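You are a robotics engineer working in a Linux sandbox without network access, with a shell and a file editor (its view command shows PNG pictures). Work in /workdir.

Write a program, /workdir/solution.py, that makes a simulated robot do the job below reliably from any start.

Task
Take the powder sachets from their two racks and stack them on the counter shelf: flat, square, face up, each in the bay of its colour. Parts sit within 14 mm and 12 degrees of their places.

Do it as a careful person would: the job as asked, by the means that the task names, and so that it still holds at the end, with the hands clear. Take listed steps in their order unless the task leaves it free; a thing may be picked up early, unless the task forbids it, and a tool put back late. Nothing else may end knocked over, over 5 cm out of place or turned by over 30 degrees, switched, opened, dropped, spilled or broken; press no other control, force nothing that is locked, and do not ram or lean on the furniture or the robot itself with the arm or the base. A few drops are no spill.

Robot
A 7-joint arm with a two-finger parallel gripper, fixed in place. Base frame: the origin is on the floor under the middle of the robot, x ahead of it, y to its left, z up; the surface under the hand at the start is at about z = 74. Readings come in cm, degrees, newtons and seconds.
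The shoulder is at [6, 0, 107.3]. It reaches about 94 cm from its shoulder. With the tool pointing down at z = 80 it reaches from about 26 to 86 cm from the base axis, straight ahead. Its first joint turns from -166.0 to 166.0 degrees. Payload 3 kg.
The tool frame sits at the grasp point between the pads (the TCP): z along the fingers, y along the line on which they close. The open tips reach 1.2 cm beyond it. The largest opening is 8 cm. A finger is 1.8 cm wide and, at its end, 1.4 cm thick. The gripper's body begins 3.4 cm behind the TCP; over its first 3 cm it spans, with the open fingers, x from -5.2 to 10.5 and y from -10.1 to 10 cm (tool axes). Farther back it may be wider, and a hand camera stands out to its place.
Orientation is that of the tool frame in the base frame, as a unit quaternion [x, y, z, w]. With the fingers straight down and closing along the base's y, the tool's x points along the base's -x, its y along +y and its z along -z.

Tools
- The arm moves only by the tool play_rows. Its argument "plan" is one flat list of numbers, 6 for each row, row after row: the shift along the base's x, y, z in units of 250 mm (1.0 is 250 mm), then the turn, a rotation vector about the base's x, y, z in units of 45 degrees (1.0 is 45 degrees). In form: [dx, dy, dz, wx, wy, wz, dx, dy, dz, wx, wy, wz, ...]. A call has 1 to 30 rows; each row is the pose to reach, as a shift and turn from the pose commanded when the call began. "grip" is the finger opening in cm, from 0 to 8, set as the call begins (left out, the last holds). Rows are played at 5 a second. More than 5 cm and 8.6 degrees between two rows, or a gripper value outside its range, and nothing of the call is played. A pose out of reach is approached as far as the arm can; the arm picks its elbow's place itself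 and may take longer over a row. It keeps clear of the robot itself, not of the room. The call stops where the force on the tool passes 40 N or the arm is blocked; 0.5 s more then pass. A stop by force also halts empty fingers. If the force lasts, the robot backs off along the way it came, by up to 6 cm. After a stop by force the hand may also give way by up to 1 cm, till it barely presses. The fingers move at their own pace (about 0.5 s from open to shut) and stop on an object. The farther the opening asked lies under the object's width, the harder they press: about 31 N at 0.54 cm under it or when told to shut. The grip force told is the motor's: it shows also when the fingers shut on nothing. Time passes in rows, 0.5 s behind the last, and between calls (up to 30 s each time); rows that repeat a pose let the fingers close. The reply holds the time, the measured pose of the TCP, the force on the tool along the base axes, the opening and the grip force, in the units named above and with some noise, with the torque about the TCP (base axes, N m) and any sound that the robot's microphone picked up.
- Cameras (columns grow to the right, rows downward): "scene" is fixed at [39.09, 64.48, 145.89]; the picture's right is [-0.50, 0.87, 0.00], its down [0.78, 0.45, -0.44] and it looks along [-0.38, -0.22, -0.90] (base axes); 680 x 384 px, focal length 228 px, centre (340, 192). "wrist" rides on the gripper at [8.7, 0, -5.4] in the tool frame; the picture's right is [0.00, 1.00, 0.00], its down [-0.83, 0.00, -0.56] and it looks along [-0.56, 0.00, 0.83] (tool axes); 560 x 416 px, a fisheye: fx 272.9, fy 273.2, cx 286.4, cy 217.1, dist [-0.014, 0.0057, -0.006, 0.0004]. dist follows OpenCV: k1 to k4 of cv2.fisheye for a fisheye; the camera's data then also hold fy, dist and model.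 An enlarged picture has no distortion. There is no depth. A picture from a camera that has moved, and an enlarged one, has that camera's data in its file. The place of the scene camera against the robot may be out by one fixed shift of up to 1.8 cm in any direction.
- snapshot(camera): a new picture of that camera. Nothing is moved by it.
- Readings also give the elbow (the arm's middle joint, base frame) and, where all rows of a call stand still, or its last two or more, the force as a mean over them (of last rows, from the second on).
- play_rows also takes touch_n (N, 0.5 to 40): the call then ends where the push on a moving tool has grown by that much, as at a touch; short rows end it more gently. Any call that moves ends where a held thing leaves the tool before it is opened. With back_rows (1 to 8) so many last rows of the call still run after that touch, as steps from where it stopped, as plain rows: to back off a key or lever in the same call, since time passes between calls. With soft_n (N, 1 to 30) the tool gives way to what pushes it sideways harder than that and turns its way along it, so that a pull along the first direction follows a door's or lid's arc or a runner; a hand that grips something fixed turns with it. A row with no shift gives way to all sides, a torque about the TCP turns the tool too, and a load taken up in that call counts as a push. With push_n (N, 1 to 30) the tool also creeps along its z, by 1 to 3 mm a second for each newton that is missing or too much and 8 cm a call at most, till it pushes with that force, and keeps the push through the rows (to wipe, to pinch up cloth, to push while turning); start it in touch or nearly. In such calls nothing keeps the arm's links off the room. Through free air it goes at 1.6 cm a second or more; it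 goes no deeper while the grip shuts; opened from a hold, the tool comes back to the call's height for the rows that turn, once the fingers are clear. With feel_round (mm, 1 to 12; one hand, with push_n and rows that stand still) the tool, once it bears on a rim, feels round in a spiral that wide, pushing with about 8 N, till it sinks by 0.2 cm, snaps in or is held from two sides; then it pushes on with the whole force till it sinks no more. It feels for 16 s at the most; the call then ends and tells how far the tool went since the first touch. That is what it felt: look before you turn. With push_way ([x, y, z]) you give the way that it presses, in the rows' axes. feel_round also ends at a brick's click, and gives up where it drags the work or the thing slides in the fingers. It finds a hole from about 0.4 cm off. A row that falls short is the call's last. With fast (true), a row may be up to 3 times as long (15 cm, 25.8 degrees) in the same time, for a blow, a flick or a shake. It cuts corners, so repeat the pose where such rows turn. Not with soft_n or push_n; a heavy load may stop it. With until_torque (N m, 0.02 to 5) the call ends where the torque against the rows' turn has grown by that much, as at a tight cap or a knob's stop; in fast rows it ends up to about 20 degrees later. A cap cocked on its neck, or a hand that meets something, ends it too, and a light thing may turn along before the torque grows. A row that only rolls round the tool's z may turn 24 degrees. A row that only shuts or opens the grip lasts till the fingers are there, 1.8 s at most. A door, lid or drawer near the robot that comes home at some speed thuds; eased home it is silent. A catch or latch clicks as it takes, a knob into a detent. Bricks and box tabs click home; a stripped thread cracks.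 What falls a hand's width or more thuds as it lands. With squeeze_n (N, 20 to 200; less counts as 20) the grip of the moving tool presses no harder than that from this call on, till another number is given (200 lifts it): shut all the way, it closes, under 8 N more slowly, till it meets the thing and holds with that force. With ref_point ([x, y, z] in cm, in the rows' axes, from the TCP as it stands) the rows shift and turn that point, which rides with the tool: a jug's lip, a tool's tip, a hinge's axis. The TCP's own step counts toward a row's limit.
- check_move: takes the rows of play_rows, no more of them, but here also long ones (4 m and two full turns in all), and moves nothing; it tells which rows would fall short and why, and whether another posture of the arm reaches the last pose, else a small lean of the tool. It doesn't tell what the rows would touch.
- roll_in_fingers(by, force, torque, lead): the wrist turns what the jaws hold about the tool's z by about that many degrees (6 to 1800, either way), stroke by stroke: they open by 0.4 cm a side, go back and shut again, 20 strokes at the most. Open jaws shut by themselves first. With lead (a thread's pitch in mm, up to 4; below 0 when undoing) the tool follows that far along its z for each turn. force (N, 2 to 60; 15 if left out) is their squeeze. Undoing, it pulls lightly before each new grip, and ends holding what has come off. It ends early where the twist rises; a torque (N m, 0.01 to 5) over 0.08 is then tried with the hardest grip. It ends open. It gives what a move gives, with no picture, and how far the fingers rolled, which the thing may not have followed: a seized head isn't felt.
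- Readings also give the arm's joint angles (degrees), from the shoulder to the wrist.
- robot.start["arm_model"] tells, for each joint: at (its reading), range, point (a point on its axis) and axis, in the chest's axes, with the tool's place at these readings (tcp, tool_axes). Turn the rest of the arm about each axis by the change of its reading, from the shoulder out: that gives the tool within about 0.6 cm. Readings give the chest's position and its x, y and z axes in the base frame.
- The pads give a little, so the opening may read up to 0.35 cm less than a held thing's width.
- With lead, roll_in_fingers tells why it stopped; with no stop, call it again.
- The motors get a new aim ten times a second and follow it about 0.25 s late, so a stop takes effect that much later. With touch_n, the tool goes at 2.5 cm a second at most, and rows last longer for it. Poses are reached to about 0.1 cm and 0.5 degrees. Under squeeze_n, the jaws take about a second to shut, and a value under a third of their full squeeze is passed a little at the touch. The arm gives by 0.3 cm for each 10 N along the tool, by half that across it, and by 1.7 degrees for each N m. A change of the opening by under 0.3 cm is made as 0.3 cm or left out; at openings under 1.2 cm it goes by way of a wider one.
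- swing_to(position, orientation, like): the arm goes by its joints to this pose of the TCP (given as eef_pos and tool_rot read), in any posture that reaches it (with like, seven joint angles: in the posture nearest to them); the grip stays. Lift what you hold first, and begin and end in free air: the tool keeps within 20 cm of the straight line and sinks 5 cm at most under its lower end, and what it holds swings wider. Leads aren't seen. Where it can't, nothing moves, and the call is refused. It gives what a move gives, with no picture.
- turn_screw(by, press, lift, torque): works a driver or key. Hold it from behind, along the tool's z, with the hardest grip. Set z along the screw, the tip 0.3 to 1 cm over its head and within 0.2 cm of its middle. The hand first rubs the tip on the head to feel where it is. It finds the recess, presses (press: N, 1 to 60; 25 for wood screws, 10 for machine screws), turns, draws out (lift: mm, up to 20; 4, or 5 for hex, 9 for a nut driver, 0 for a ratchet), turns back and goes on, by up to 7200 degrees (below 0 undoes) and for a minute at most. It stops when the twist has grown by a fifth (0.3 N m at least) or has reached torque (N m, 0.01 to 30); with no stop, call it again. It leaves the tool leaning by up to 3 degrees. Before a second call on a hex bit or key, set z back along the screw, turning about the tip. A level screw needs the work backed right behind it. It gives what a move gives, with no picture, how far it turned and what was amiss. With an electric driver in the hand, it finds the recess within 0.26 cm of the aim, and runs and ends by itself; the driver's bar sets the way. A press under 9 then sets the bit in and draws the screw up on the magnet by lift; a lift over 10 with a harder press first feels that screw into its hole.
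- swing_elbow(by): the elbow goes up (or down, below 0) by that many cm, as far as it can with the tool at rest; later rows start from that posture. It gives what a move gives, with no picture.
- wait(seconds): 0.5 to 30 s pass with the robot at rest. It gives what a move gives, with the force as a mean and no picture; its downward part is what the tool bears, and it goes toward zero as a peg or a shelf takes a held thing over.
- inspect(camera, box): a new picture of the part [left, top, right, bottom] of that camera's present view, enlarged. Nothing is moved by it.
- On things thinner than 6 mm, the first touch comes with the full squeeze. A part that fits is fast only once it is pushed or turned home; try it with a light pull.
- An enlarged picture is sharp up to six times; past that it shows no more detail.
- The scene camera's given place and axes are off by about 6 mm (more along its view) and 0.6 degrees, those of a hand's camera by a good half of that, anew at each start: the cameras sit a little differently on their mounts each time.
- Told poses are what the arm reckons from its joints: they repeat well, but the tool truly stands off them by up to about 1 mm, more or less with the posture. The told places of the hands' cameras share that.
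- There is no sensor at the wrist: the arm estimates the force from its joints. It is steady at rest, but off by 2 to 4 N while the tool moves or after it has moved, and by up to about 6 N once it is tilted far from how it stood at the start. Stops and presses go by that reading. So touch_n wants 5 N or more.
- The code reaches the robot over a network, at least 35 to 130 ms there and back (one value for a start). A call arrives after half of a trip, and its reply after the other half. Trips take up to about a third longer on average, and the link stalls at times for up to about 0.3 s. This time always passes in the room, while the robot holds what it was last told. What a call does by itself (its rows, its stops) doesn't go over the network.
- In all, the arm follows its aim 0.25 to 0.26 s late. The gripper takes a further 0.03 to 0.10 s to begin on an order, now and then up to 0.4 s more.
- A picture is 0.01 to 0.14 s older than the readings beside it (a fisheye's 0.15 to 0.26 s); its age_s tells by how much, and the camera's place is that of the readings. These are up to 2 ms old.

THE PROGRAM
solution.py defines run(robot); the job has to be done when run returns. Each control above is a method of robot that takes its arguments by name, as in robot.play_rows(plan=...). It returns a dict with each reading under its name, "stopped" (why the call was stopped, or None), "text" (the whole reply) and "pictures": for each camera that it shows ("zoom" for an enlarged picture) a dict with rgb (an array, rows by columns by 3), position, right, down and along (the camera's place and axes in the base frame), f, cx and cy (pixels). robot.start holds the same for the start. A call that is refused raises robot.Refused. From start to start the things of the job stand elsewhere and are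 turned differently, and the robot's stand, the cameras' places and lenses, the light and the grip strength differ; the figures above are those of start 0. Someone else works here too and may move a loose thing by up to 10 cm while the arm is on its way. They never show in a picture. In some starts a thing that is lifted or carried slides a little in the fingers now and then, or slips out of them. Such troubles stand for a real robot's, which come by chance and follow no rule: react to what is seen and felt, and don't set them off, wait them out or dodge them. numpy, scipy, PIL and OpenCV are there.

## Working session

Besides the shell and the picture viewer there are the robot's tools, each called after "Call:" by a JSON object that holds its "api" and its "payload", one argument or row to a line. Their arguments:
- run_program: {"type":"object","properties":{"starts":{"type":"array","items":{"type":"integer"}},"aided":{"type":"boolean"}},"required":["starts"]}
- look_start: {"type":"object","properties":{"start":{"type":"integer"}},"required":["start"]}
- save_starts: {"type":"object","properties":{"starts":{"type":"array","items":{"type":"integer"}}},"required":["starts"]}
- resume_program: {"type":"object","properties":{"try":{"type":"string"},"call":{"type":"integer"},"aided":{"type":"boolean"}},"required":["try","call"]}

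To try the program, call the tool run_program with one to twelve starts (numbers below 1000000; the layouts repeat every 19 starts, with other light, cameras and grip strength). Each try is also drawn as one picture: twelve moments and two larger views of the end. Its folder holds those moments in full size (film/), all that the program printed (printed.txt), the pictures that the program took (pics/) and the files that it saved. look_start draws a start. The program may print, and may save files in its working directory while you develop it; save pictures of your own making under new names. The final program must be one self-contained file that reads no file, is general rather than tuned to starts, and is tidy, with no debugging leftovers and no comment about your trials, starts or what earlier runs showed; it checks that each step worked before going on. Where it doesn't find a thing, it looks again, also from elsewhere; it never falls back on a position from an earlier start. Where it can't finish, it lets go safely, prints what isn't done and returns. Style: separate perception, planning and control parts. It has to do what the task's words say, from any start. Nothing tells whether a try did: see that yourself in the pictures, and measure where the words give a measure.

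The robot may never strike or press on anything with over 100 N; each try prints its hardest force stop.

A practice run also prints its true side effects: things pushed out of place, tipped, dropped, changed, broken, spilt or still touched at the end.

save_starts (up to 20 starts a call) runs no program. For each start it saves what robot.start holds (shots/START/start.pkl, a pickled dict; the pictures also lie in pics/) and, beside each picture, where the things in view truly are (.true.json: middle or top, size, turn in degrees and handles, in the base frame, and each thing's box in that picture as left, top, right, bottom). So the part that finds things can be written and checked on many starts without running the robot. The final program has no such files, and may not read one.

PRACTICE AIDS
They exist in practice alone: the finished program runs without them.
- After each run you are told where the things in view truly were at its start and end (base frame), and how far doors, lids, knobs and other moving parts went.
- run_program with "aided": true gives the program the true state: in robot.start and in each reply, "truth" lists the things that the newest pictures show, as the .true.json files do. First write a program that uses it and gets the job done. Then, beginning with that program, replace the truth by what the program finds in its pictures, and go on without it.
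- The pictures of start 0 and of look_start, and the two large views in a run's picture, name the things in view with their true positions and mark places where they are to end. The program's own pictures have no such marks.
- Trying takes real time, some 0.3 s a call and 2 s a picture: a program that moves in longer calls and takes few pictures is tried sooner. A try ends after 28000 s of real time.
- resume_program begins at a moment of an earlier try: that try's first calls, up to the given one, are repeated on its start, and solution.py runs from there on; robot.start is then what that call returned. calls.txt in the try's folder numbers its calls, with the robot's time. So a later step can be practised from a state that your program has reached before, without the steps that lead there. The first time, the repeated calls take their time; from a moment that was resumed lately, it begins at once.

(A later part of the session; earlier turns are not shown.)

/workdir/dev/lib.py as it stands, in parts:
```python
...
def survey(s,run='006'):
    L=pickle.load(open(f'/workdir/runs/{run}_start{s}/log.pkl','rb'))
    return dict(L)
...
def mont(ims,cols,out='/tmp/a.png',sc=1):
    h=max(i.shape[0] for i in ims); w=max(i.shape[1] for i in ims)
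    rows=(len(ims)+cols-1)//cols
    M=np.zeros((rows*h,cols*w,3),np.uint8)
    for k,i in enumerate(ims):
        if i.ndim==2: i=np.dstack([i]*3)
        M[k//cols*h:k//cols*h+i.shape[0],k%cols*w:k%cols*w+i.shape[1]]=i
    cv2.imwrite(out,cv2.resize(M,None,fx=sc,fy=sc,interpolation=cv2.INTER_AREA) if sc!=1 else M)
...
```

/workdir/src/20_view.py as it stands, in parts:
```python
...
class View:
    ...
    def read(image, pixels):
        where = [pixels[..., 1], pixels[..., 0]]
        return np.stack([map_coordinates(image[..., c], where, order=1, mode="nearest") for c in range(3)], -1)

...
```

View /tmp/a.png

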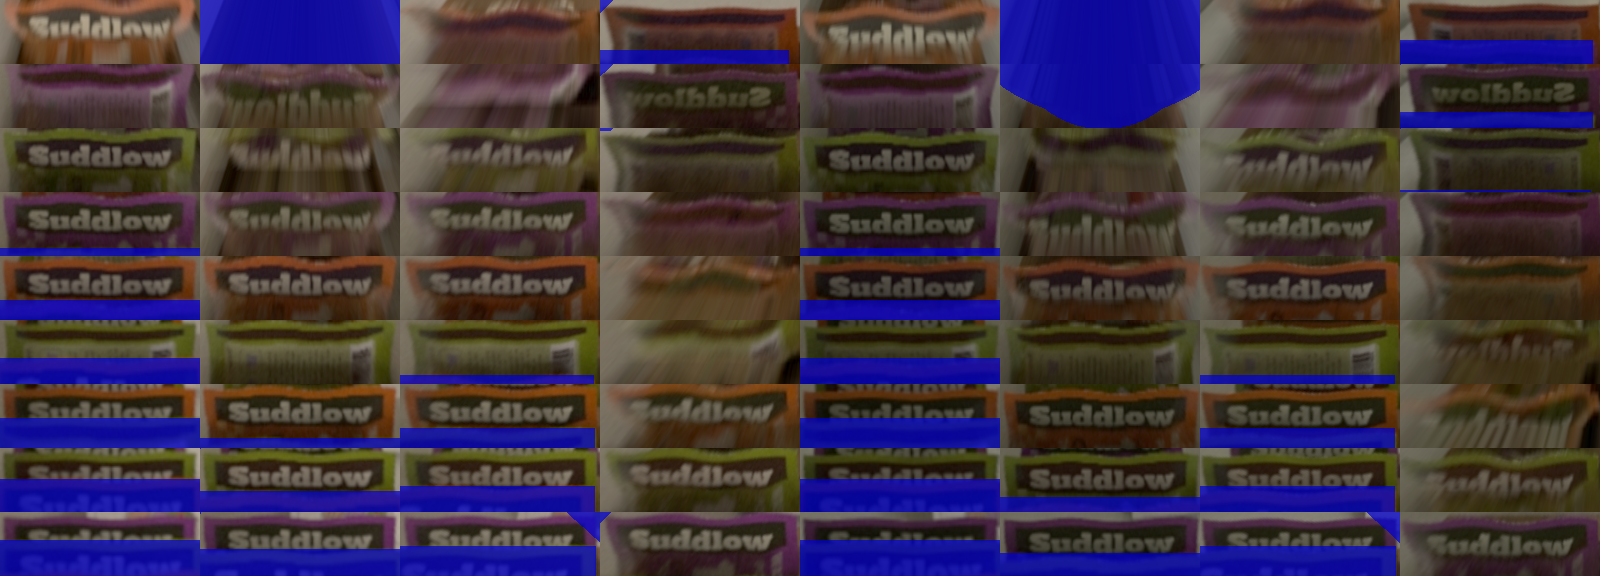

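```bash
cd /workdir; ls; ls src dev runs; cat src/00_head.py src/10_shapes.py
```

```text
dev
pics
runs
shots
solution.py
src
start0
dev:
base.py
cam.py
e1.py
e2.py
e3.py
e4.py
kin.py
lib.py
mont.py

runs:
002_start4
003_start4
004_start4
005_start4
006_start0
006_start1
006_start11
006_start12
006_start13
006_start5
006_start9

src:
00_head.py
10_shapes.py
20_view.py
"""Stack the powder sachets from their two racks in the bays of the counter shelf.

A sachet is wider than the gripper opens, so it is pinched by its faces at the
top edge, stood on its lower edge beside one wall of its bay, and then tipped
over with a finger under it until it lies face up.

Parts: shapes, perception, planning, control, the job.  Units: cm, degrees, N.
"""
from dataclasses import dataclass, field, replace

import cv2
import numpy as np
from scipy.ndimage import map_coordinates, uniform_filter1d
from scipy.optimize import least_squares
from scipy.spatial.transform import Rotation

# =============================================================================
# Shapes
# =============================================================================

TABLE = 74.0
UP = np.array([0.0, 0.0, 1.0])
COLOURS = ("orange", "purple", "green")

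LENGTH, WIDTH, THICK = 15.5, 9.6, 1.4           # a sachet

SLOTS, PITCH, SLOT_WIDTH = 9, 3.5, 1.7          # a rack: x runs along its slots' row
RACK_HALF, BLOCK_HALF = 16.3, 8.15
RACK_FLOOR, RACK_TOP = 74.5, 79.5
SACHET_TOP = RACK_FLOOR + WIDTH

BAY_PITCH, WALL = 12.0, 0.6                     # the shelf: x runs from lip to back wall
BAY_DEEP, BAY_WIDE = 8.6, 5.7                   # half the inside of a bay
SHELF_FLOOR, LIP_TOP, WALL_TOP, BACK_TOP = 74.8, 76.5, 84.3, 85.0
WALL_KNEE = 1.7                                 # where the dividers' slope ends
LABEL_HALF, LABEL_LOW, LABEL_HIGH = 4.5, 81.0, 84.0

PALM, TIP = 3.4, 1.2                            # the hand's body behind, its tips beyond the TCP


def turn(axis, degrees):
    return Rotation.from_rotvec(np.radians(degrees) * np.asarray(axis, float)).as_matrix()


def wrap(degrees):
    return (degrees + 180.0) % 360.0 - 180.0


@dataclass
class Frame:
    """A place and its axes (columns) in the base frame."""
    origin: np.ndarray
    axes: np.ndarray

    @staticmethod
    def on_table(pose):
        """The frame of a thing that stands at (x, y, yaw); heights stay absolute."""
        return Frame(np.array([pose[0], pose[1], 0.0]), turn(UP, pose[2]))

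    def to_base(self, points):
        return np.asarray(points, float) @ self.axes.T + self.origin

    def to_local(self, points):
        return (np.asarray(points, float) - self.origin) @ self.axes

    def shifted(self, shift):
        return Frame(self.origin + shift, self.axes)


def box(x, y, z):
    """A solid as six half-spaces (normal, offset), from its three ranges."""
    return np.array([[-1, 0, 0, -min(x)], [1, 0, 0, max(x)], [0, -1, 0, -min(y)],
                     [0, 1, 0, max(y)], [0, 0, -1, -min(z)], [0, 0, 1, max(z)]], float)


def grid(*ranges):
    return np.stack(np.meshgrid(*ranges, indexing="ij"), -1)


def along_edges(edges, spacing):
    """Sample points on line segments, with the direction of the segment at each."""
    points, tangents = [], []
    for a, b in np.array(edges, float):
        length = np.linalg.norm(b - a)
        count = max(2, int(length / spacing))
        points.append(a + np.outer((np.arange(count) + 0.5) / count, b - a))
        tangents.append(np.tile((b - a) / length, (count, 1)))
    return np.vstack(points), np.vstack(tangents)


@dataclass
class Sachet:
    colour: str
    facing: int         # its printed face looks along (+1) or against (-1) the rack's x


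@dataclass
class Rack:
    pose: np.ndarray
    slots: list = field(default_factory=lambda: [Sachet("", 0)] * SLOTS)
    BRIGHT_TOPS = False
    PERIOD = (PITCH, 0.0, 0.0)

    @staticmethod
    def slot_x(slot):
        return (slot - (SLOTS - 1) / 2) * PITCH

    @staticmethod
    def tints():
        """The range of its colours' distances from the table's grey."""
        return 0.25, np.inf

    def blocks(self):
        sides = [self.slot_x(k) + s * SLOT_WIDTH / 2 for k in range(SLOTS) for s in (-1, 1)]
        return np.reshape([-RACK_HALF] + sides + [RACK_HALF], (-1, 2))

    def solids(self):
        solids = [box(x, (-BLOCK_HALF, BLOCK_HALF), (TABLE, RACK_TOP)) for x in self.blocks()]
        for k, sachet in enumerate(self.slots):
            if sachet:
                x = self.slot_x(k)
                solids.append(box((x - 0.5, x + 0.5), (-LENGTH / 2, LENGTH / 2), (RACK_FLOOR, SACHET_TOP)))
        return solids

    def edges(self):
        y, z = BLOCK_HALF, RACK_TOP
        sides = [((x, -y, z), (x, y, z)) for x in self.blocks().ravel()]
        ends = [((a + 0.2, s * y, z), (b - 0.2, s * y, z)) for a, b in self.blocks() for s in (-1, 1)]
        return along_edges(sides + ends + ends, 0.8)

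    def outline(self):
        corners = list(grid((-RACK_HALF, RACK_HALF), (-BLOCK_HALF, BLOCK_HALF), (TABLE, RACK_TOP)).reshape(-1, 3))
        corners += [(self.slot_x(k), s * LENGTH / 2, SACHET_TOP)
                    for k, sachet in enumerate(self.slots) if sachet for s in (-1, 1)]
        return np.array(corners)


@dataclass
class Shelf:
    pose: np.ndarray
    colours: list = field(default_factory=list)
    counts: list = field(default_factory=lambda: [0, 0, 0])
    BRIGHT_TOPS = True
    PERIOD = (0.0, BAY_PITCH, 0.0)

    @staticmethod
    def bay_y(bay):
        return (1 - bay) * BAY_PITCH

    def tints(self):
        return 0.06, np.inf if any(self.counts) else 0.3

    def level(self, bay):
        return SHELF_FLOOR + THICK * self.counts[bay]

    def solids(self):
        deep, wide = BAY_DEEP + WALL, 1.5 * BAY_PITCH + WALL / 2
        solids = [box((-deep, deep), (-wide, wide), (TABLE, SHELF_FLOOR)),
                  box((-deep, -BAY_DEEP), (-wide, wide), (TABLE, LIP_TOP)),
                  box((BAY_DEEP, deep), (-wide, wide), (TABLE, BACK_TOP))]
        slope = np.array([LIP_TOP - WALL_TOP, 0, WALL_KNEE + BAY_DEEP])
        slope /= np.linalg.norm(slope)
        for y in BAY_PITCH * np.arange(-1.5, 2):
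            divider = box((-BAY_DEEP, BAY_DEEP), (y - WALL / 2, y + WALL / 2), (TABLE, WALL_TOP))
            solids.append(np.vstack([divider, np.append(slope, slope @ (WALL_KNEE, 0, WALL_TOP))]))
        for bay in range(3):
            y = self.bay_y(bay)
            solids.append(box((-8.2, 8.2), (y - 5.3, y + 5.3), (TABLE, self.level(bay))))
        return solids

    def edges(self):
        """The rims of the walls' tops, each running with its top on the left."""
        deep, wide = BAY_DEEP + WALL, 1.5 * BAY_PITCH + WALL / 2
        edges = [((x, -s * wide, z), (x, s * wide, z)) for x, z, s in
                 ((-deep, LIP_TOP, -1), (-BAY_DEEP, LIP_TOP, 1), (BAY_DEEP, BACK_TOP, -1), (deep, BACK_TOP, 1))]
        for y in BAY_PITCH * np.arange(-1.5, 2):
            for s in (-1, 1):
                side = y - s * WALL / 2
                line = [(-BAY_DEEP, side, LIP_TOP), (WALL_KNEE, side, WALL_TOP), (BAY_DEEP, side, WALL_TOP)][::s]
                edges += [line[:2], line[1:]]
        return along_edges(edges, 0.7)

    def outline(self):
        deep, wide = BAY_DEEP + WALL, 1.5 * BAY_PITCH + WALL / 2
        profile = ((-deep, TABLE), (-deep, LIP_TOP), (WALL_KNEE, WALL_TOP), (deep, BACK_TOP), (deep, TABLE))
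        return np.array([(x, y, z) for x, z in profile for y in (-wide, wide)])


def hand_solids(opening):
    """The hand as its own camera sees it, in the tool frame."""
    fingers = [box((-1.3, 1.3), (s * (opening / 2 - 0.2), s * (opening / 2 + 3.0)), (-4, TIP + 0.2)) for s in (-1, 1)]
    return fingers + [box((-3.2, 3.2), (-11, 11), (-12, -PALM + 0.3))]
```

```bash
cd /workdir; cat src/20_view.py; cat dev/kin.py dev/base.py dev/lib.py
```

```text
# =============================================================================
# Perception
# =============================================================================

def hidden(eye, points, solids):
    """Which of the points lie behind one of the convex solids, seen from the eye."""
    rays = points - eye
    blocked = np.zeros(rays.shape[:-1], bool)
    for solid in solids:
        room = solid[:, 3] - 0.04 - solid[:, :3] @ eye
        rate = rays @ solid[:, :3].T
        rate[np.abs(rate) < 1e-9] = 1e-9
        cut = room / rate
        enter = np.where(rate < 0, cut, 0).max(-1)
        leave = np.where(rate > 0, cut, 1).min(-1)
        blocked |= np.maximum(enter, 0) < np.minimum(leave, 1)
    return blocked


class View:
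    """A picture of the hand camera.  `mount` is the camera's error: turn (rad) and shift."""

    def __init__(self, picture, tool, hand, mount):
        self.rgb = np.asarray(picture["rgb"], np.float32)
        self.log = np.log(cv2.GaussianBlur(self.rgb, (0, 0), 0.8) + 12.0)
        self.focal = np.array([picture["f"], picture.get("fy", picture["f"])])
        self.centre = np.array([picture["cx"], picture["cy"]])
        self.dist = picture["dist"]
        self.told = Frame(np.array(picture["position"], float),
                          np.array([picture["right"], picture["down"], picture["along"]], float).T)
        self.tool, self.hand = tool, hand
        chroma = -np.diff(self.log, axis=-1)
        plain = chroma[(np.abs(chroma - (0.06, 0.15)) < 0.25).all(-1) & (self.rgb.min(-1) > 40)]
        self.grey = np.percentile(plain, 25, axis=0) if len(plain) > 1000 else np.array([0.05, 0.1])
        self.remount(mount)

    def remount(self, mount):
        self.camera = Frame(self.told.to_base(mount[3:]), self.told.axes @ Rotation.from_rotvec(mount[:3]).as_matrix())

    def project(self, points):
        local = self.camera.to_local(points)
        radius = np.hypot(local[..., 0], local[..., 1]) + 1e-9
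        angle = np.arctan2(radius, local[..., 2])
        bent = angle * np.polyval([*self.dist[::-1], 1.0], np.minimum(angle, 1.3) ** 2)
        return self.centre + self.focal * local[..., :2] * (bent / radius)[..., None]

    def sees(self, points, things=()):
        """Which points are inside the picture and not behind the hand or one of the things."""
        pixels = self.project(points)
        seen = (pixels > 3).all(-1) & (pixels < np.array(self.rgb.shape[1::-1]) - 4).all(-1)
        seen &= np.linalg.norm((pixels - self.centre) / self.focal, axis=-1) < 1.0
        blockers = [(self.tool, self.hand)] + [(Frame.on_table(t.pose), t.solids()) for t in things]
        for frame, solids in blockers:
            seen[seen] = ~hidden(frame.to_local(self.camera.origin), frame.to_local(points[seen]), solids)
        return seen

    @staticmethod
    def read(image, pixels):
        where = [pixels[..., 1], pixels[..., 0]]
        return np.stack([map_coordinates(image[..., c], where, order=1, mode="nearest") for c in range(3)], -1)

    def colours(self, points):
        """Brightness (a logarithm) and chroma (red to green, green to blue, against grey) at the points."""
        log = self.read(self.log, self.project(points))
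        return log.max(-1), -np.diff(log, axis=-1) - self.grey


class EdgeMatch:
    """The edge strength across each visible edge point of a thing, at its assumed pose."""
    STEP = 0.5

    def __init__(self, view, thing, others, reach):
        frame = Frame.on_table(thing.pose)
        local, tangents = thing.edges()
        seen = view.sees(frame.to_base(local), [thing, *others])
        self.view, self.local = view, local[seen]
        points = frame.to_base(self.local)
        self.pixels = view.project(points)
        along = view.project(frame.to_base(self.local + 0.05 * tangents[seen])) - self.pixels
        along /= np.linalg.norm(along, axis=1, keepdims=True) + 1e-9
        self.normals = along[:, ::-1] * (1, -1)
        self.slopes = np.stack([(self.offsets(thing.pose + step) / 0.02) for step in 0.02 * np.eye(3)], -1)
        span = np.abs(self.slopes) @ reach
        self.half = int((min(span.max(initial=0), 60) + 6) / self.STEP)
        across = self.STEP * np.arange(-self.half, self.half + 1)
        line = self.pixels[:, None] + across[:, None] * self.normals[:, None]
        colour = np.mean([view.read(view.log, line + k * along[:, None]) for k in (-2, 0, 2)], 0)
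        gradient = np.gradient(colour, self.STEP, axis=1)
        self.strength = np.linalg.norm(gradient, axis=-1)
        if thing.BRIGHT_TOPS:
            self.strength *= gradient.sum(-1) > -0.3 * self.strength

    def offsets(self, pose):
        """How far the edges move in the picture, across themselves, if the thing is at `pose`."""
        moved = self.view.project(Frame.on_table(pose).to_base(self.local))
        return ((moved - self.pixels) * self.normals).sum(-1)

    def best_shift(self, reach):
        """The change of pose, within reach, that lays the most edges onto edges of the picture."""
        capped = self.strength / (self.strength + 0.06)
        sharp = capped - uniform_filter1d(capped, 17, axis=1)
        shifts = grid(*[np.arange(-r, r + 1e-6, s) for r, s in zip(reach, (0.15, 0.15, 0.6))]).reshape(-1, 3)
        score = np.zeros(len(shifts))
        for profile, slope in zip(sharp, self.slopes):
            index = np.rint(shifts @ slope / self.STEP).astype(int) + self.half
            score += profile[np.clip(index, 0, 2 * self.half)]
        return shifts[score.argmax()]

    def lock(self, window):
        """Take for each point the strongest edge within `window` pixels."""
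        width = int(window / self.STEP)
        part = self.strength[:, self.half - width:self.half + width + 1]
        best = part.argmax(1)
        inner = np.clip(best, 1, 2 * width - 1)
        left, peak, right = (part[np.arange(len(part)), inner + k] for k in (-1, 0, 1))
        fine = 0.5 * (right - left) / np.maximum(2 * peak - left - right, 1e-6)
        self.found = (inner - width + np.clip(fine, -1, 1)) * self.STEP
        self.weight = (best == inner) * (peak > 0.02) * peak / (peak + 0.05)
        return self

    def misfit(self, pose):
        return self.weight * (self.offsets(pose) - self.found)

    def support(self, pose):
        """The share of the edge points that have an edge of the picture right under them."""
        hits = (self.weight > 0) & (np.abs(self.offsets(pose) - self.found) < 1.0)
        return hits.sum() / max(len(hits), 80)


def fit_edges(view, thing, others=(), reach=(0.9, 0.9, 3.0)):
    """Move the thing's pose onto its edges in the picture; gives the support for the new pose."""
    thing.pose = thing.pose + EdgeMatch(view, thing, others, reach).best_shift(reach)
    for window in (3.0, 2.5):
        match, prior = EdgeMatch(view, thing, others, np.zeros(3)).lock(window), thing.pose
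        thing.pose = least_squares(lambda pose: np.append(match.misfit(pose), pose - prior), prior,
                                   loss="cauchy", f_scale=0.4, diff_step=1e-6).x
    return match.support(thing.pose)


def calibrate(views, shelf):
    """Find the hand camera's mounting error, and the shelf's pose, from views all round it."""
    spread = np.array([0.006] * 3 + [0.3] * 3)
    guess = np.append(np.zeros(6), shelf.pose)

    def misfit(values):
        for view in views:
            view.remount(values[:6])
        return np.concatenate([match.misfit(values[6:]) for match in matches] + [values[:6] / spread])

    for reach, window in ((1.5, 5.5), (0.9, 5.5), (0.6, 4.0), (0, 4.0), (0, 2.5), (0, 2.5)):
        matches = []
        for view in views:
            shelf.pose = guess[6:]
            if reach:
                within = reach * np.array([1.0, 1.0, 2.0])
                shelf.pose = shelf.pose + EdgeMatch(view, shelf, (), within).best_shift(within)
            matches.append(EdgeMatch(view, shelf, (), np.zeros(3)).lock(window))
        guess = least_squares(misfit, guess, loss="soft_l1", f_scale=0.4, x_scale=np.append(spread, (1, 1, 3))).x
        misfit(guess)
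    shelf.pose = guess[6:]
    return guess[:6], min(match.support(shelf.pose) for match in matches)


def silhouette(view, thing):
    """The thing's outline, cast from the camera onto the level of the racks' tops."""
    rays = Frame.on_table(thing.pose).to_base(thing.outline()) - view.camera.origin
    cast = view.camera.origin + rays * (RACK_TOP - view.camera.origin[2]) / rays[:, 2:]
    return cv2.convexHull(cast[:, :2].astype(np.float32))[:, 0]


def outline_matches(view, thing, others, radius, yaws):
    """Poses near the thing's at which its outline encloses tint and is ringed by grey, best first."""
    cell, span = 0.5, 30.0
    steps = np.arange(-radius - span, radius + span + cell / 2, cell)
    points = grid(thing.pose[0] + steps, thing.pose[1] + steps, [RACK_TOP])[:, :, 0]
    tint = np.linalg.norm(view.colours(points)[1], axis=-1)
    least, most = thing.tints()
    evidence = np.clip(np.minimum(2 * (tint / least - 1), 4 * (1 - tint / most)), -1, 1) * view.sees(points)
    evidence = np.ascontiguousarray(evidence.T, np.float32)
    for other in others:
        cv2.fillConvexPoly(evidence, np.int32(np.rint((silhouette(view, other) - points[0, 0, :2]) / cell)), 0.0)
    found = []
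    for yaw in yaws:
        inside = np.zeros((int(2 * span / cell) + 1,) * 2, np.float32)
        outline = silhouette(view, replace(thing, pose=np.append(thing.pose[:2], yaw)))
        cv2.fillConvexPoly(inside, np.int32(np.rint((outline - thing.pose[:2] + span) / cell)), 1.0)
        ring = cv2.dilate(inside, np.ones((7, 7))) - inside
        score = cv2.matchTemplate(evidence, inside / inside.sum() - 0.5 * ring / ring.sum(), cv2.TM_CCORR)
        for _ in range(3):
            _, best, _, where = cv2.minMaxLoc(score)
            found.append((best, np.append(thing.pose[:2] + np.array(where) * cell - radius, yaw)))
            cv2.circle(score, where, int(12 / cell), -9.0, -1)
    return sorted(found, key=lambda match: -match[0])


def search(view, thing, others, radius, swing):
    """Look for the thing within `radius` and `swing` of its pose, and move it there; gives the support."""
    seeds = []
    for score, pose in outline_matches(view, thing, others, radius, thing.pose[2] + np.arange(-swing, swing + 1, 5.0)):
        if score > 0.3 and all(np.hypot(*(pose - old)[:2]) > 8 or abs(pose[2] - old[2]) > 20 for old in seeds):
            seeds.append(pose)
    found = []
    for pose in seeds[:4]:
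        guess = replace(thing, pose=pose)
        for near in (6.0, 2.0):
            yaws = guess.pose[2] + near * np.arange(-2, 2.1, 0.4)
            guess.pose = outline_matches(view, guess, others, near, yaws)[0][1]
        period = turn(UP, guess.pose[2]) @ thing.PERIOD
        for pose in [guess.pose + k * period for k in (-1, 0, 1)]:
            guess.pose = pose
            support = fit_edges(view, guess, others, reach=(1.5, 1.5, 4.2))
            score = outline_matches(view, guess, others, 0.0, guess.pose[2:])[0][0]
            if score > 0.5:
                found.append((support + score, support, guess.pose))
    if not found:
        return 0.0
    _, support, thing.pose = max(found, key=lambda match: match[0])
    return support


import numpy as np
from scipy.spatial.transform import Rotation as Rot
class Kin:
    def __init__(s,start):
        m=start['arm_model']
        s.at=np.array(m['at']); s.rng=np.array(m['range']); s.pt=np.array(m['point'],float); s.ax=np.array(m['axis'],float)
        s.ax/=np.linalg.norm(s.ax,axis=1,keepdims=True)
        s.tcp=np.array(m['tcp'],float); s.T=np.array(m['tool_axes'],float).T
        s.o=np.array(start['chest position'],float)
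        s.K=[np.array([[0,-a[2],a[1]],[a[2],0,-a[0]],[-a[1],a[0],0]]) for a in s.ax]; s.K2=[k@k for k in s.K]
    def fk(s,q):
        R=np.eye(3); t=s.o.copy(); P=[];A=[]
        for i,d in enumerate(np.radians(q-s.at)):
            P.append(R@s.pt[i]+t); A.append(R@s.ax[i])
            Ri=np.eye(3)+np.sin(d)*s.K[i]+(1-np.cos(d))*s.K2[i]
            t=t+R@(s.pt[i]-Ri@s.pt[i]); R=R@Ri
        return R@s.tcp+t,R@s.T,np.array(P),np.array(A)
    def ik(s,p,R,q0,qn=None,it=60,margin=4):
        q=np.array(q0,float); lo=s.rng[:,0]+margin; hi=s.rng[:,1]-margin
        for k in range(it):
            x,M,P,A=s.fk(q)
            e=np.r_[(p-x)/30,Rot.from_matrix(R@M.T).as_rotvec()]
            J=np.vstack([np.cross(A,x-P).T/30,A.T])
            free=np.ones(7,bool)
            for _ in range(3):
                Jf=J*free
                Ji=Jf.T@np.linalg.inv(Jf@Jf.T+1e-3*np.eye(6))
                dq=np.degrees(Ji@e)
                if qn is not None and k<it-15: dq+=0.3*((np.eye(7)-Ji@Jf)@((qn-q)*free))
                b=((q<=lo)&(dq<0))|((q>=hi)&(dq>0))
                if not (b&free).any(): break
                free&=~b
            q=np.clip(q+dq*min(1,20/(np.abs(dq).max()+1e-9)),lo,hi)
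        return q,np.linalg.norm(e)*30
import numpy as np, cv2, pickle, time
from scipy.spatial.transform import Rotation as Rot
DOWN=Rot.from_quat([0,1,0,0])
def Rz(d): return Rot.from_euler('z',d,degrees=True)
def Ry(d): return Rot.from_euler('y',d,degrees=True)
def Rx(d): return Rot.from_euler('x',d,degrees=True)
def P(*a):
    with open('out.txt','a') as f: print(*a,file=f)
class A:
    def __init__(s,robot):
        s.r=robot; s.last=robot.start
        s.p=np.array(robot.start['eef_pos'],float); s.R=Rot.from_quat(robot.start['tool_rot'])
        s.log=[]; s.K=Kin(robot.start) if 'arm_model' in robot.start else None
    def rep(s,o,tag=''):
        s.last=o
        ex=[l for l in o['text'].split('\n') if l.split(':')[0] not in ('time','eef_pos','tool_rot','force','torque','finger_gap','grip_force','joint angles','elbow','chest position','chest axes',"joints allow a turn about the tool's z of")]
        P(tag,o['time'],o['eef_pos'],'F',o['force'],'g',o['finger_gap'],o['grip_force'],'q',[round(x) for x in o['joint angles']],o['stopped'] or '',*ex)
        return o
    def go(s,p=None,R=None,step=4.5,ang=8,tag='',hold=0,**kw):
        p=s.p if p is None else np.array(p,float); R=s.R if R is None else R
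        while True:
            dp=p-s.p; w=(R*s.R.inv()).as_rotvec()
            n=max(1,int(np.ceil(max(np.linalg.norm(dp)/step,np.degrees(np.linalg.norm(w))/ang))))
            m=min(n,30-hold)
            rows=[np.r_[dp*i/n/25,np.degrees(w)*i/n/45] for i in range(1,m+1)]
            rows+= [rows[-1]]*hold
            o=s.r.play_rows(plan=[float(x) for x in np.concatenate(rows)],**kw)
            s.rep(o,tag)
            if o['stopped']:
                s.p=np.array(o['eef_pos'],float); s.R=Rot.from_quat(o['tool_rot']); return o
            s.p=s.p+dp*m/n; s.R=Rot.from_rotvec(w*m/n)*s.R
            if m==n: return o
    def snap(s,name,cam='wrist'):
        o=s.r.snapshot(camera=cam)
        s.log.append((name,dict(o)))
        pickle.dump(s.log,open('log.pkl','wb'))
        return o
    def zoom(s,name,box,cam='wrist'):
        o=s.r.inspect(camera=cam,box=box)
        s.log.append((name,dict(o)))
        pickle.dump(s.log,open('log.pkl','wb'))
        return o
    def sw(s,p,R,q7,q3=0,tag='swing'):
        p=np.array(p,float); rad=np.degrees(np.arctan2(p[1],p[0]-6))
        qn=np.array([rad,20,0,110,0,50,rad+q7]); q0=qn.copy(); q0[0]-=q3; q0[2]+=q3
        q,e=s.K.ik(p,R.as_matrix(),q0,qn)
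        o=s.r.swing_to(position=list(map(float,p)),orientation=[float(x) for x in R.as_quat()],like=[float(x) for x in q])
        s.rep(o,tag); s.p=p; s.R=R; return o
    def truth(s,o,near):
        for t in o.get('truth',[]):
            if np.linalg.norm(np.array(t['centre'][:2])-near[:2])<22: P('   T',t['centre'],t['yaw'],t.get('tilt'),t.get('foot_top_z'))
import glob,pickle,sys,time,json
exec(''.join(open(f).read() for f in sorted(glob.glob('/workdir/src/*.py'))))
np.set_printoptions(precision=2,suppress=True,linewidth=200)
def survey(s,run='006'):
    L=pickle.load(open(f'/workdir/runs/{run}_start{s}/log.pkl','rb'))
    return dict(L)
def true_racks(s):
    t=json.load(open(f'/workdir/shots/{s%19}/pics/000_scene.true.json'))['things']
    c=np.array([x['centre'] for x in t]); out=[]
    for g in (c[:9],c[9:]):
        k=np.arange(len(g))-4; A=np.polyfit(k,g[:,:2],1)
        out.append(np.array([A[1,0],A[1,1],np.degrees(np.arctan2(A[0,1],A[0,0]))]))
    return out
def draw(view,things,sc=2):
    im=cv2.resize((255*(view.rgb[:,:,::-1]/255)**.75).astype(np.uint8),None,fx=sc,fy=sc,interpolation=cv2.INTER_CUBIC)
    for t in things:
        p=Frame.on_table(t.pose).to_base(t.edges()[0]); p=p[view.sees(p,things)]
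        for u in view.project(p): cv2.circle(im,tuple(np.rint((u+.5)*sc-.5).astype(int)),1,(255,255,0),-1)
    return im
def mont(ims,cols,out='/tmp/a.png',sc=1):
    h=max(i.shape[0] for i in ims); w=max(i.shape[1] for i in ims)
    rows=(len(ims)+cols-1)//cols
    M=np.zeros((rows*h,cols*w,3),np.uint8)
    for k,i in enumerate(ims):
        if i.ndim==2: i=np.dstack([i]*3)
        M[k//cols*h:k//cols*h+i.shape[0],k%cols*w:k%cols*w+i.shape[1]]=i
    cv2.imwrite(out,cv2.resize(M,None,fx=sc,fy=sc,interpolation=cv2.INTER_AREA) if sc!=1 else M)
def mkview(D,n,mount=np.zeros(6),gap=8):
    st=D['start']; f=lambda p:Frame(np.array(p['position'],float),np.array([p['right'],p['down'],p['along']],float).T)
    c0=f(st['pictures']['wrist']); T0=Frame(np.array(st['eef_pos']),Rotation.from_quat(st['tool_rot']).as_matrix())
    c=f(D[n]['pictures']['wrist'])
    tool=Frame(c.to_base(c0.to_local(T0.origin)),c.axes@c0.axes.T@T0.axes)
    return View(D[n]['pictures']['wrist'],tool,hand_solids(gap),mount)
```

```bash
cd /workdir; cat dev/e3.py; cat dev/e4.py; cat dev/mont.py
```

```text
def run(robot):
    a=A(robot)
    psi=-14.9; ax=np.array([np.cos(np.radians(psi)),np.sin(np.radians(psi)),0]); lf=np.array([-ax[1],ax[0],0])
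    c0=np.array([37.6,-25.3,84.1]); Z=np.array([0,0,1.])
    R=Rz(psi+90)*DOWN
    c=c0+3.5*4*ax
    a.sw(c+Z*14,R,-psi-90)
    a.go(c+Z*3,grip=2.2)
    for u,d in ((0,0),(0,0.75),(0,1.5),(0,2.2),(4,1.5),(6.5,1.5),(7.5,0)):
        a.go(c+Z*3+lf*u,grip=2.2)
        a.go(c-Z*d+lf*u,step=1,touch_n=8,tag=f'down {u} {d}')
        a.go(grip=0,hold=4,tag='shut')
        if (u,d)==(0,1.5):
            a.snap('held'); a.zoom('h',[130,130,440,416]); a.zoom('s',[280,250,480,384],'scene')
        a.go(grip=2.2,hold=3,tag='open')
        a.go(c+Z*3+lf*u)
    a.go(c+Z*3)
    a.go(c-Z*1.5,step=1,touch_n=8)
    a.go(grip=0,hold=4,tag='shut')
    a.go(c+Z*15,step=2,tag='lift')
    o=a.snap('lifted'); a.truth(o,c); a.zoom('h',[130,60,440,416]);o=a.snap('s','scene'); a.zoom('s',[280,200,480,384],'scene')
    # green bay, lean left; face normal +tool y points right
    al=14
    R=Rx(-al)*Rz(180)*DOWN
    foot=np.array([51.8,-7.75-5.7+1.0,74.6])
    up=-R.as_matrix()[:,2]
    a.sw(foot+up*8.1+Z*15,R,-180)
    a.go(foot+up*8.1+Z*1.5+[0,.4,0],step=2,tag='in')
    o=a.snap('in'); a.zoom('s',[260,150,420,290],'scene')
    a.go(foot+up*8.1+Z*0.2,step=.3,touch_n=6,tag='touch')
    a.go(grip=3,hold=4,tag='open')
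    o=a.snap('o'); a.truth(o,foot); a.zoom('s',[260,150,420,290],'scene')
    a.go(a.p+[0,3,-1],Rz(180)*DOWN,step=1,ang=4,tag='lower')
    o=a.snap('o'); a.truth(o,foot); a.zoom('s',[260,150,420,290],'scene')
    a.go(a.p+[0,0,10],step=2,tag='up')
    o=a.snap('o'); a.truth(o,foot); a.zoom('s',[260,150,420,290],'scene')
def run(robot):
    a=A(robot); Z=np.array([0,0,1.])
    c=np.array([t['centre'] for t in robot.start['truth'] if t['name'].endswith('sachet')])[:16]
    racks=[]
    for g in (c[:9],c[9:]):
        d=g[-1]-g[0]; d/=np.linalg.norm(d); racks.append((g[0]+d*14,d,np.degrees(np.arctan2(d[1],d[0]))))
    m=(racks[0][0]+racks[1][0])/2; d=racks[0][0]-racks[1][0]; yaw=np.degrees(np.arctan2(d[1],d[0]))-90
    def e(t): return np.array([np.cos(np.radians(t)),np.sin(np.radians(t)),0])
    def view(name,p,z,yw,tilt=0):
        p=np.array([p[0],p[1],z],float); r=np.hypot(p[0]-6,p[1])
        if r>76: p[:2]=[6,0]+(p[:2]-[6,0])*76/r
        try:
            a.sw(p,Rz(yw)*Ry(tilt)*DOWN,-yw,tag=name); a.go(hold=1); a.snap(name)
        except robot.Refused as x: P('refused',name,x)
    a.log.append(('start',dict(robot.start)))
    view('over',[6,0,0]+e(25)*38,108,25)
    view('shelf0',m-e(yaw)*3,104,yaw,8)
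    view('shelf180',m,97,yaw+180)
    view('shelf90',m-e(yaw+90)*4,102,yaw+90)
    for k,(p,d,psi) in enumerate(racks[::-1]):
        n='RL'[k]
        view(n+'top',p+d*2,104,psi,15)
        view(n+'front',p-d*9,96,psi)
        view(n+'front2',p+d*3,96,psi)
        view(n+'hov1',p-d*10.5,96,psi+90)
        view(n+'hov6',p+d*7,96,psi+90)
    view('shelfend',m-e(yaw-90)*4,102,yaw-90)
import sys,cv2,numpy as np
out=sys.argv[1]; cols=int(sys.argv[2]); sc=float(sys.argv[3]); fs=sys.argv[4:]
ims=[]
for f in fs:
    im=cv2.imread(f); im=cv2.resize(im,None,fx=sc,fy=sc,interpolation=cv2.INTER_CUBIC if sc>1 else cv2.INTER_AREA)
    cv2.putText(im,f.split('/')[-1],(4,14),0,0.5,(0,255,255),1); ims.append(im)
h=max(i.shape[0] for i in ims); w=max(i.shape[1] for i in ims)
rows=(len(ims)+cols-1)//cols
M=np.zeros((rows*h,cols*w,3),np.uint8)
for k,i in enumerate(ims): M[k//cols*h:k//cols*h+i.shape[0],k%cols*w:k%cols*w+i.shape[1]]=i
cv2.imwrite(out,M)
```

```bash
cd /workdir; cat > /tmp/v1.py <<'E'
exec(open('/workdir/dev/lib.py').read())
D=survey(5)
ims=[cv2.cvtColor(np.asarray(D[n]['pictures']['wrist']['rgb'],np.uint8),cv2.COLOR_RGB2BGR) for n in ('over','shelf0','shelf180','Rtop','Rfront','Rfront2','Rhov1','Lhov6','Ltop')]
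mont(ims,3,'/tmp/a.png',1)
st=D['start']
print(st.keys()); print(st['arm_model'])
print(st['text'])
E
python3 /tmp/v1.py; ls runs/005_start4 runs/005_start4/pics; cat runs/005_start4/out.txt | tail -22; nproc; free -g
```

```text
runs/005_start4:
calls.txt
film
film.png
log.pkl
out.txt
pics
printed.txt
solution.py

runs/005_start4/pics:
000_scene.json
000_scene.png
000_wrist.json
000_wrist.png
020_wrist.json
020_wrist.png
021_zoom.json
021_zoom.png
022_zoom.json
022_zoom.png
056_wrist.json
056_wrist.png
057_zoom.json
057_zoom.png
058_scene.json
058_scene.png
059_zoom.json
059_zoom.png
062_wrist.json
062_wrist.png
063_zoom.json
063_zoom.png
067_wrist.json
067_wrist.png
068_zoom.json
068_zoom.png
070_wrist.json
070_wrist.png
071_zoom.json
071_zoom.png
073_wrist.json
073_wrist.png
074_zoom.json
074_zoom.png
   T [51.7, 4.0, 79.5] -90.0 0 [74.0, 85.0]
   T [51.1, -28.9, 76.7] -105.0 0 [74.0, 79.5]
lower 72.0 [51.83, -7.46, 81.69] F [1.7, 0.2, 3.2] g 3.07 0.4 q [-25, 16, 14, 144, -11, 21, -182] 
   T [37.6, -25.3, 79.3] 62.0 90 [74.5, 84.1]
   T [41.0, -26.2, 79.3] 62.0 90 [74.5, 84.1]
   T [44.4, -27.1, 79.3] 62.0 90 [74.5, 84.1]
   T [47.8, -28.0, 79.3] 80.0 90 [74.5, 84.1]
   T [51.8, -9.7, 78.2] -90.0 39 [74.6, 81.8]
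   T [54.5, -29.8, 79.3] 80.0 90 [74.5, 84.1]
   T [57.9, -30.7, 79.3] 62.0 90 [74.5, 84.1]
   T [61.3, -31.6, 79.3] 62.0 90 [74.5, 84.1]
   T [51.7, 4.0, 79.5] -90.0 0 [74.0, 85.0]
   T [51.1, -28.9, 76.7] -105.0 0 [74.0, 79.5]
up 73.7 [51.79, -7.46, 91.66] F [0.8, -1.1, 1.3] g 3.04 0.1 q [-27, 1, 18, 144, 0, 36, -189] 
   T [37.6, -25.3, 79.3] 62.0 90 [74.5, 84.1]
   T [41.0, -26.2, 79.3] 62.0 90 [74.5, 84.1]
   T [44.4, -27.1, 79.3] 62.0 90 [74.5, 84.1]
   T [47.8, -28.0, 79.3] 80.0 90 [74.5, 84.1]
   T [51.8, -8.5, 75.5] -90.0 0 [74.8, 76.2]
   T [54.5, -29.8, 79.3] 80.0 90 [74.5, 84.1]
   T [57.9, -30.7, 79.3] 62.0 90 [74.5, 84.1]
   T [61.3, -31.6, 79.3] 62.0 90 [74.5, 84.1]
2
               total        used        free      shared  buff/cache   available
Mem:               3           0           3           0           0           3
Swap:              0           0           0Traceback (most recent call last):
  File "/tmp/v1.py", line 3, in <module>
    ims=[cv2.cvtColor(np.asarray(D[n]['pictures']['wrist']['rgb'],np.uint8),cv2.COLOR_RGB2BGR) for n in ('over','shelf0','shelf180','Rtop','Rfront','Rfront2','Rhov1','Lhov6','Ltop')]
                                 ~^^^
KeyError: 'Ltop'
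```

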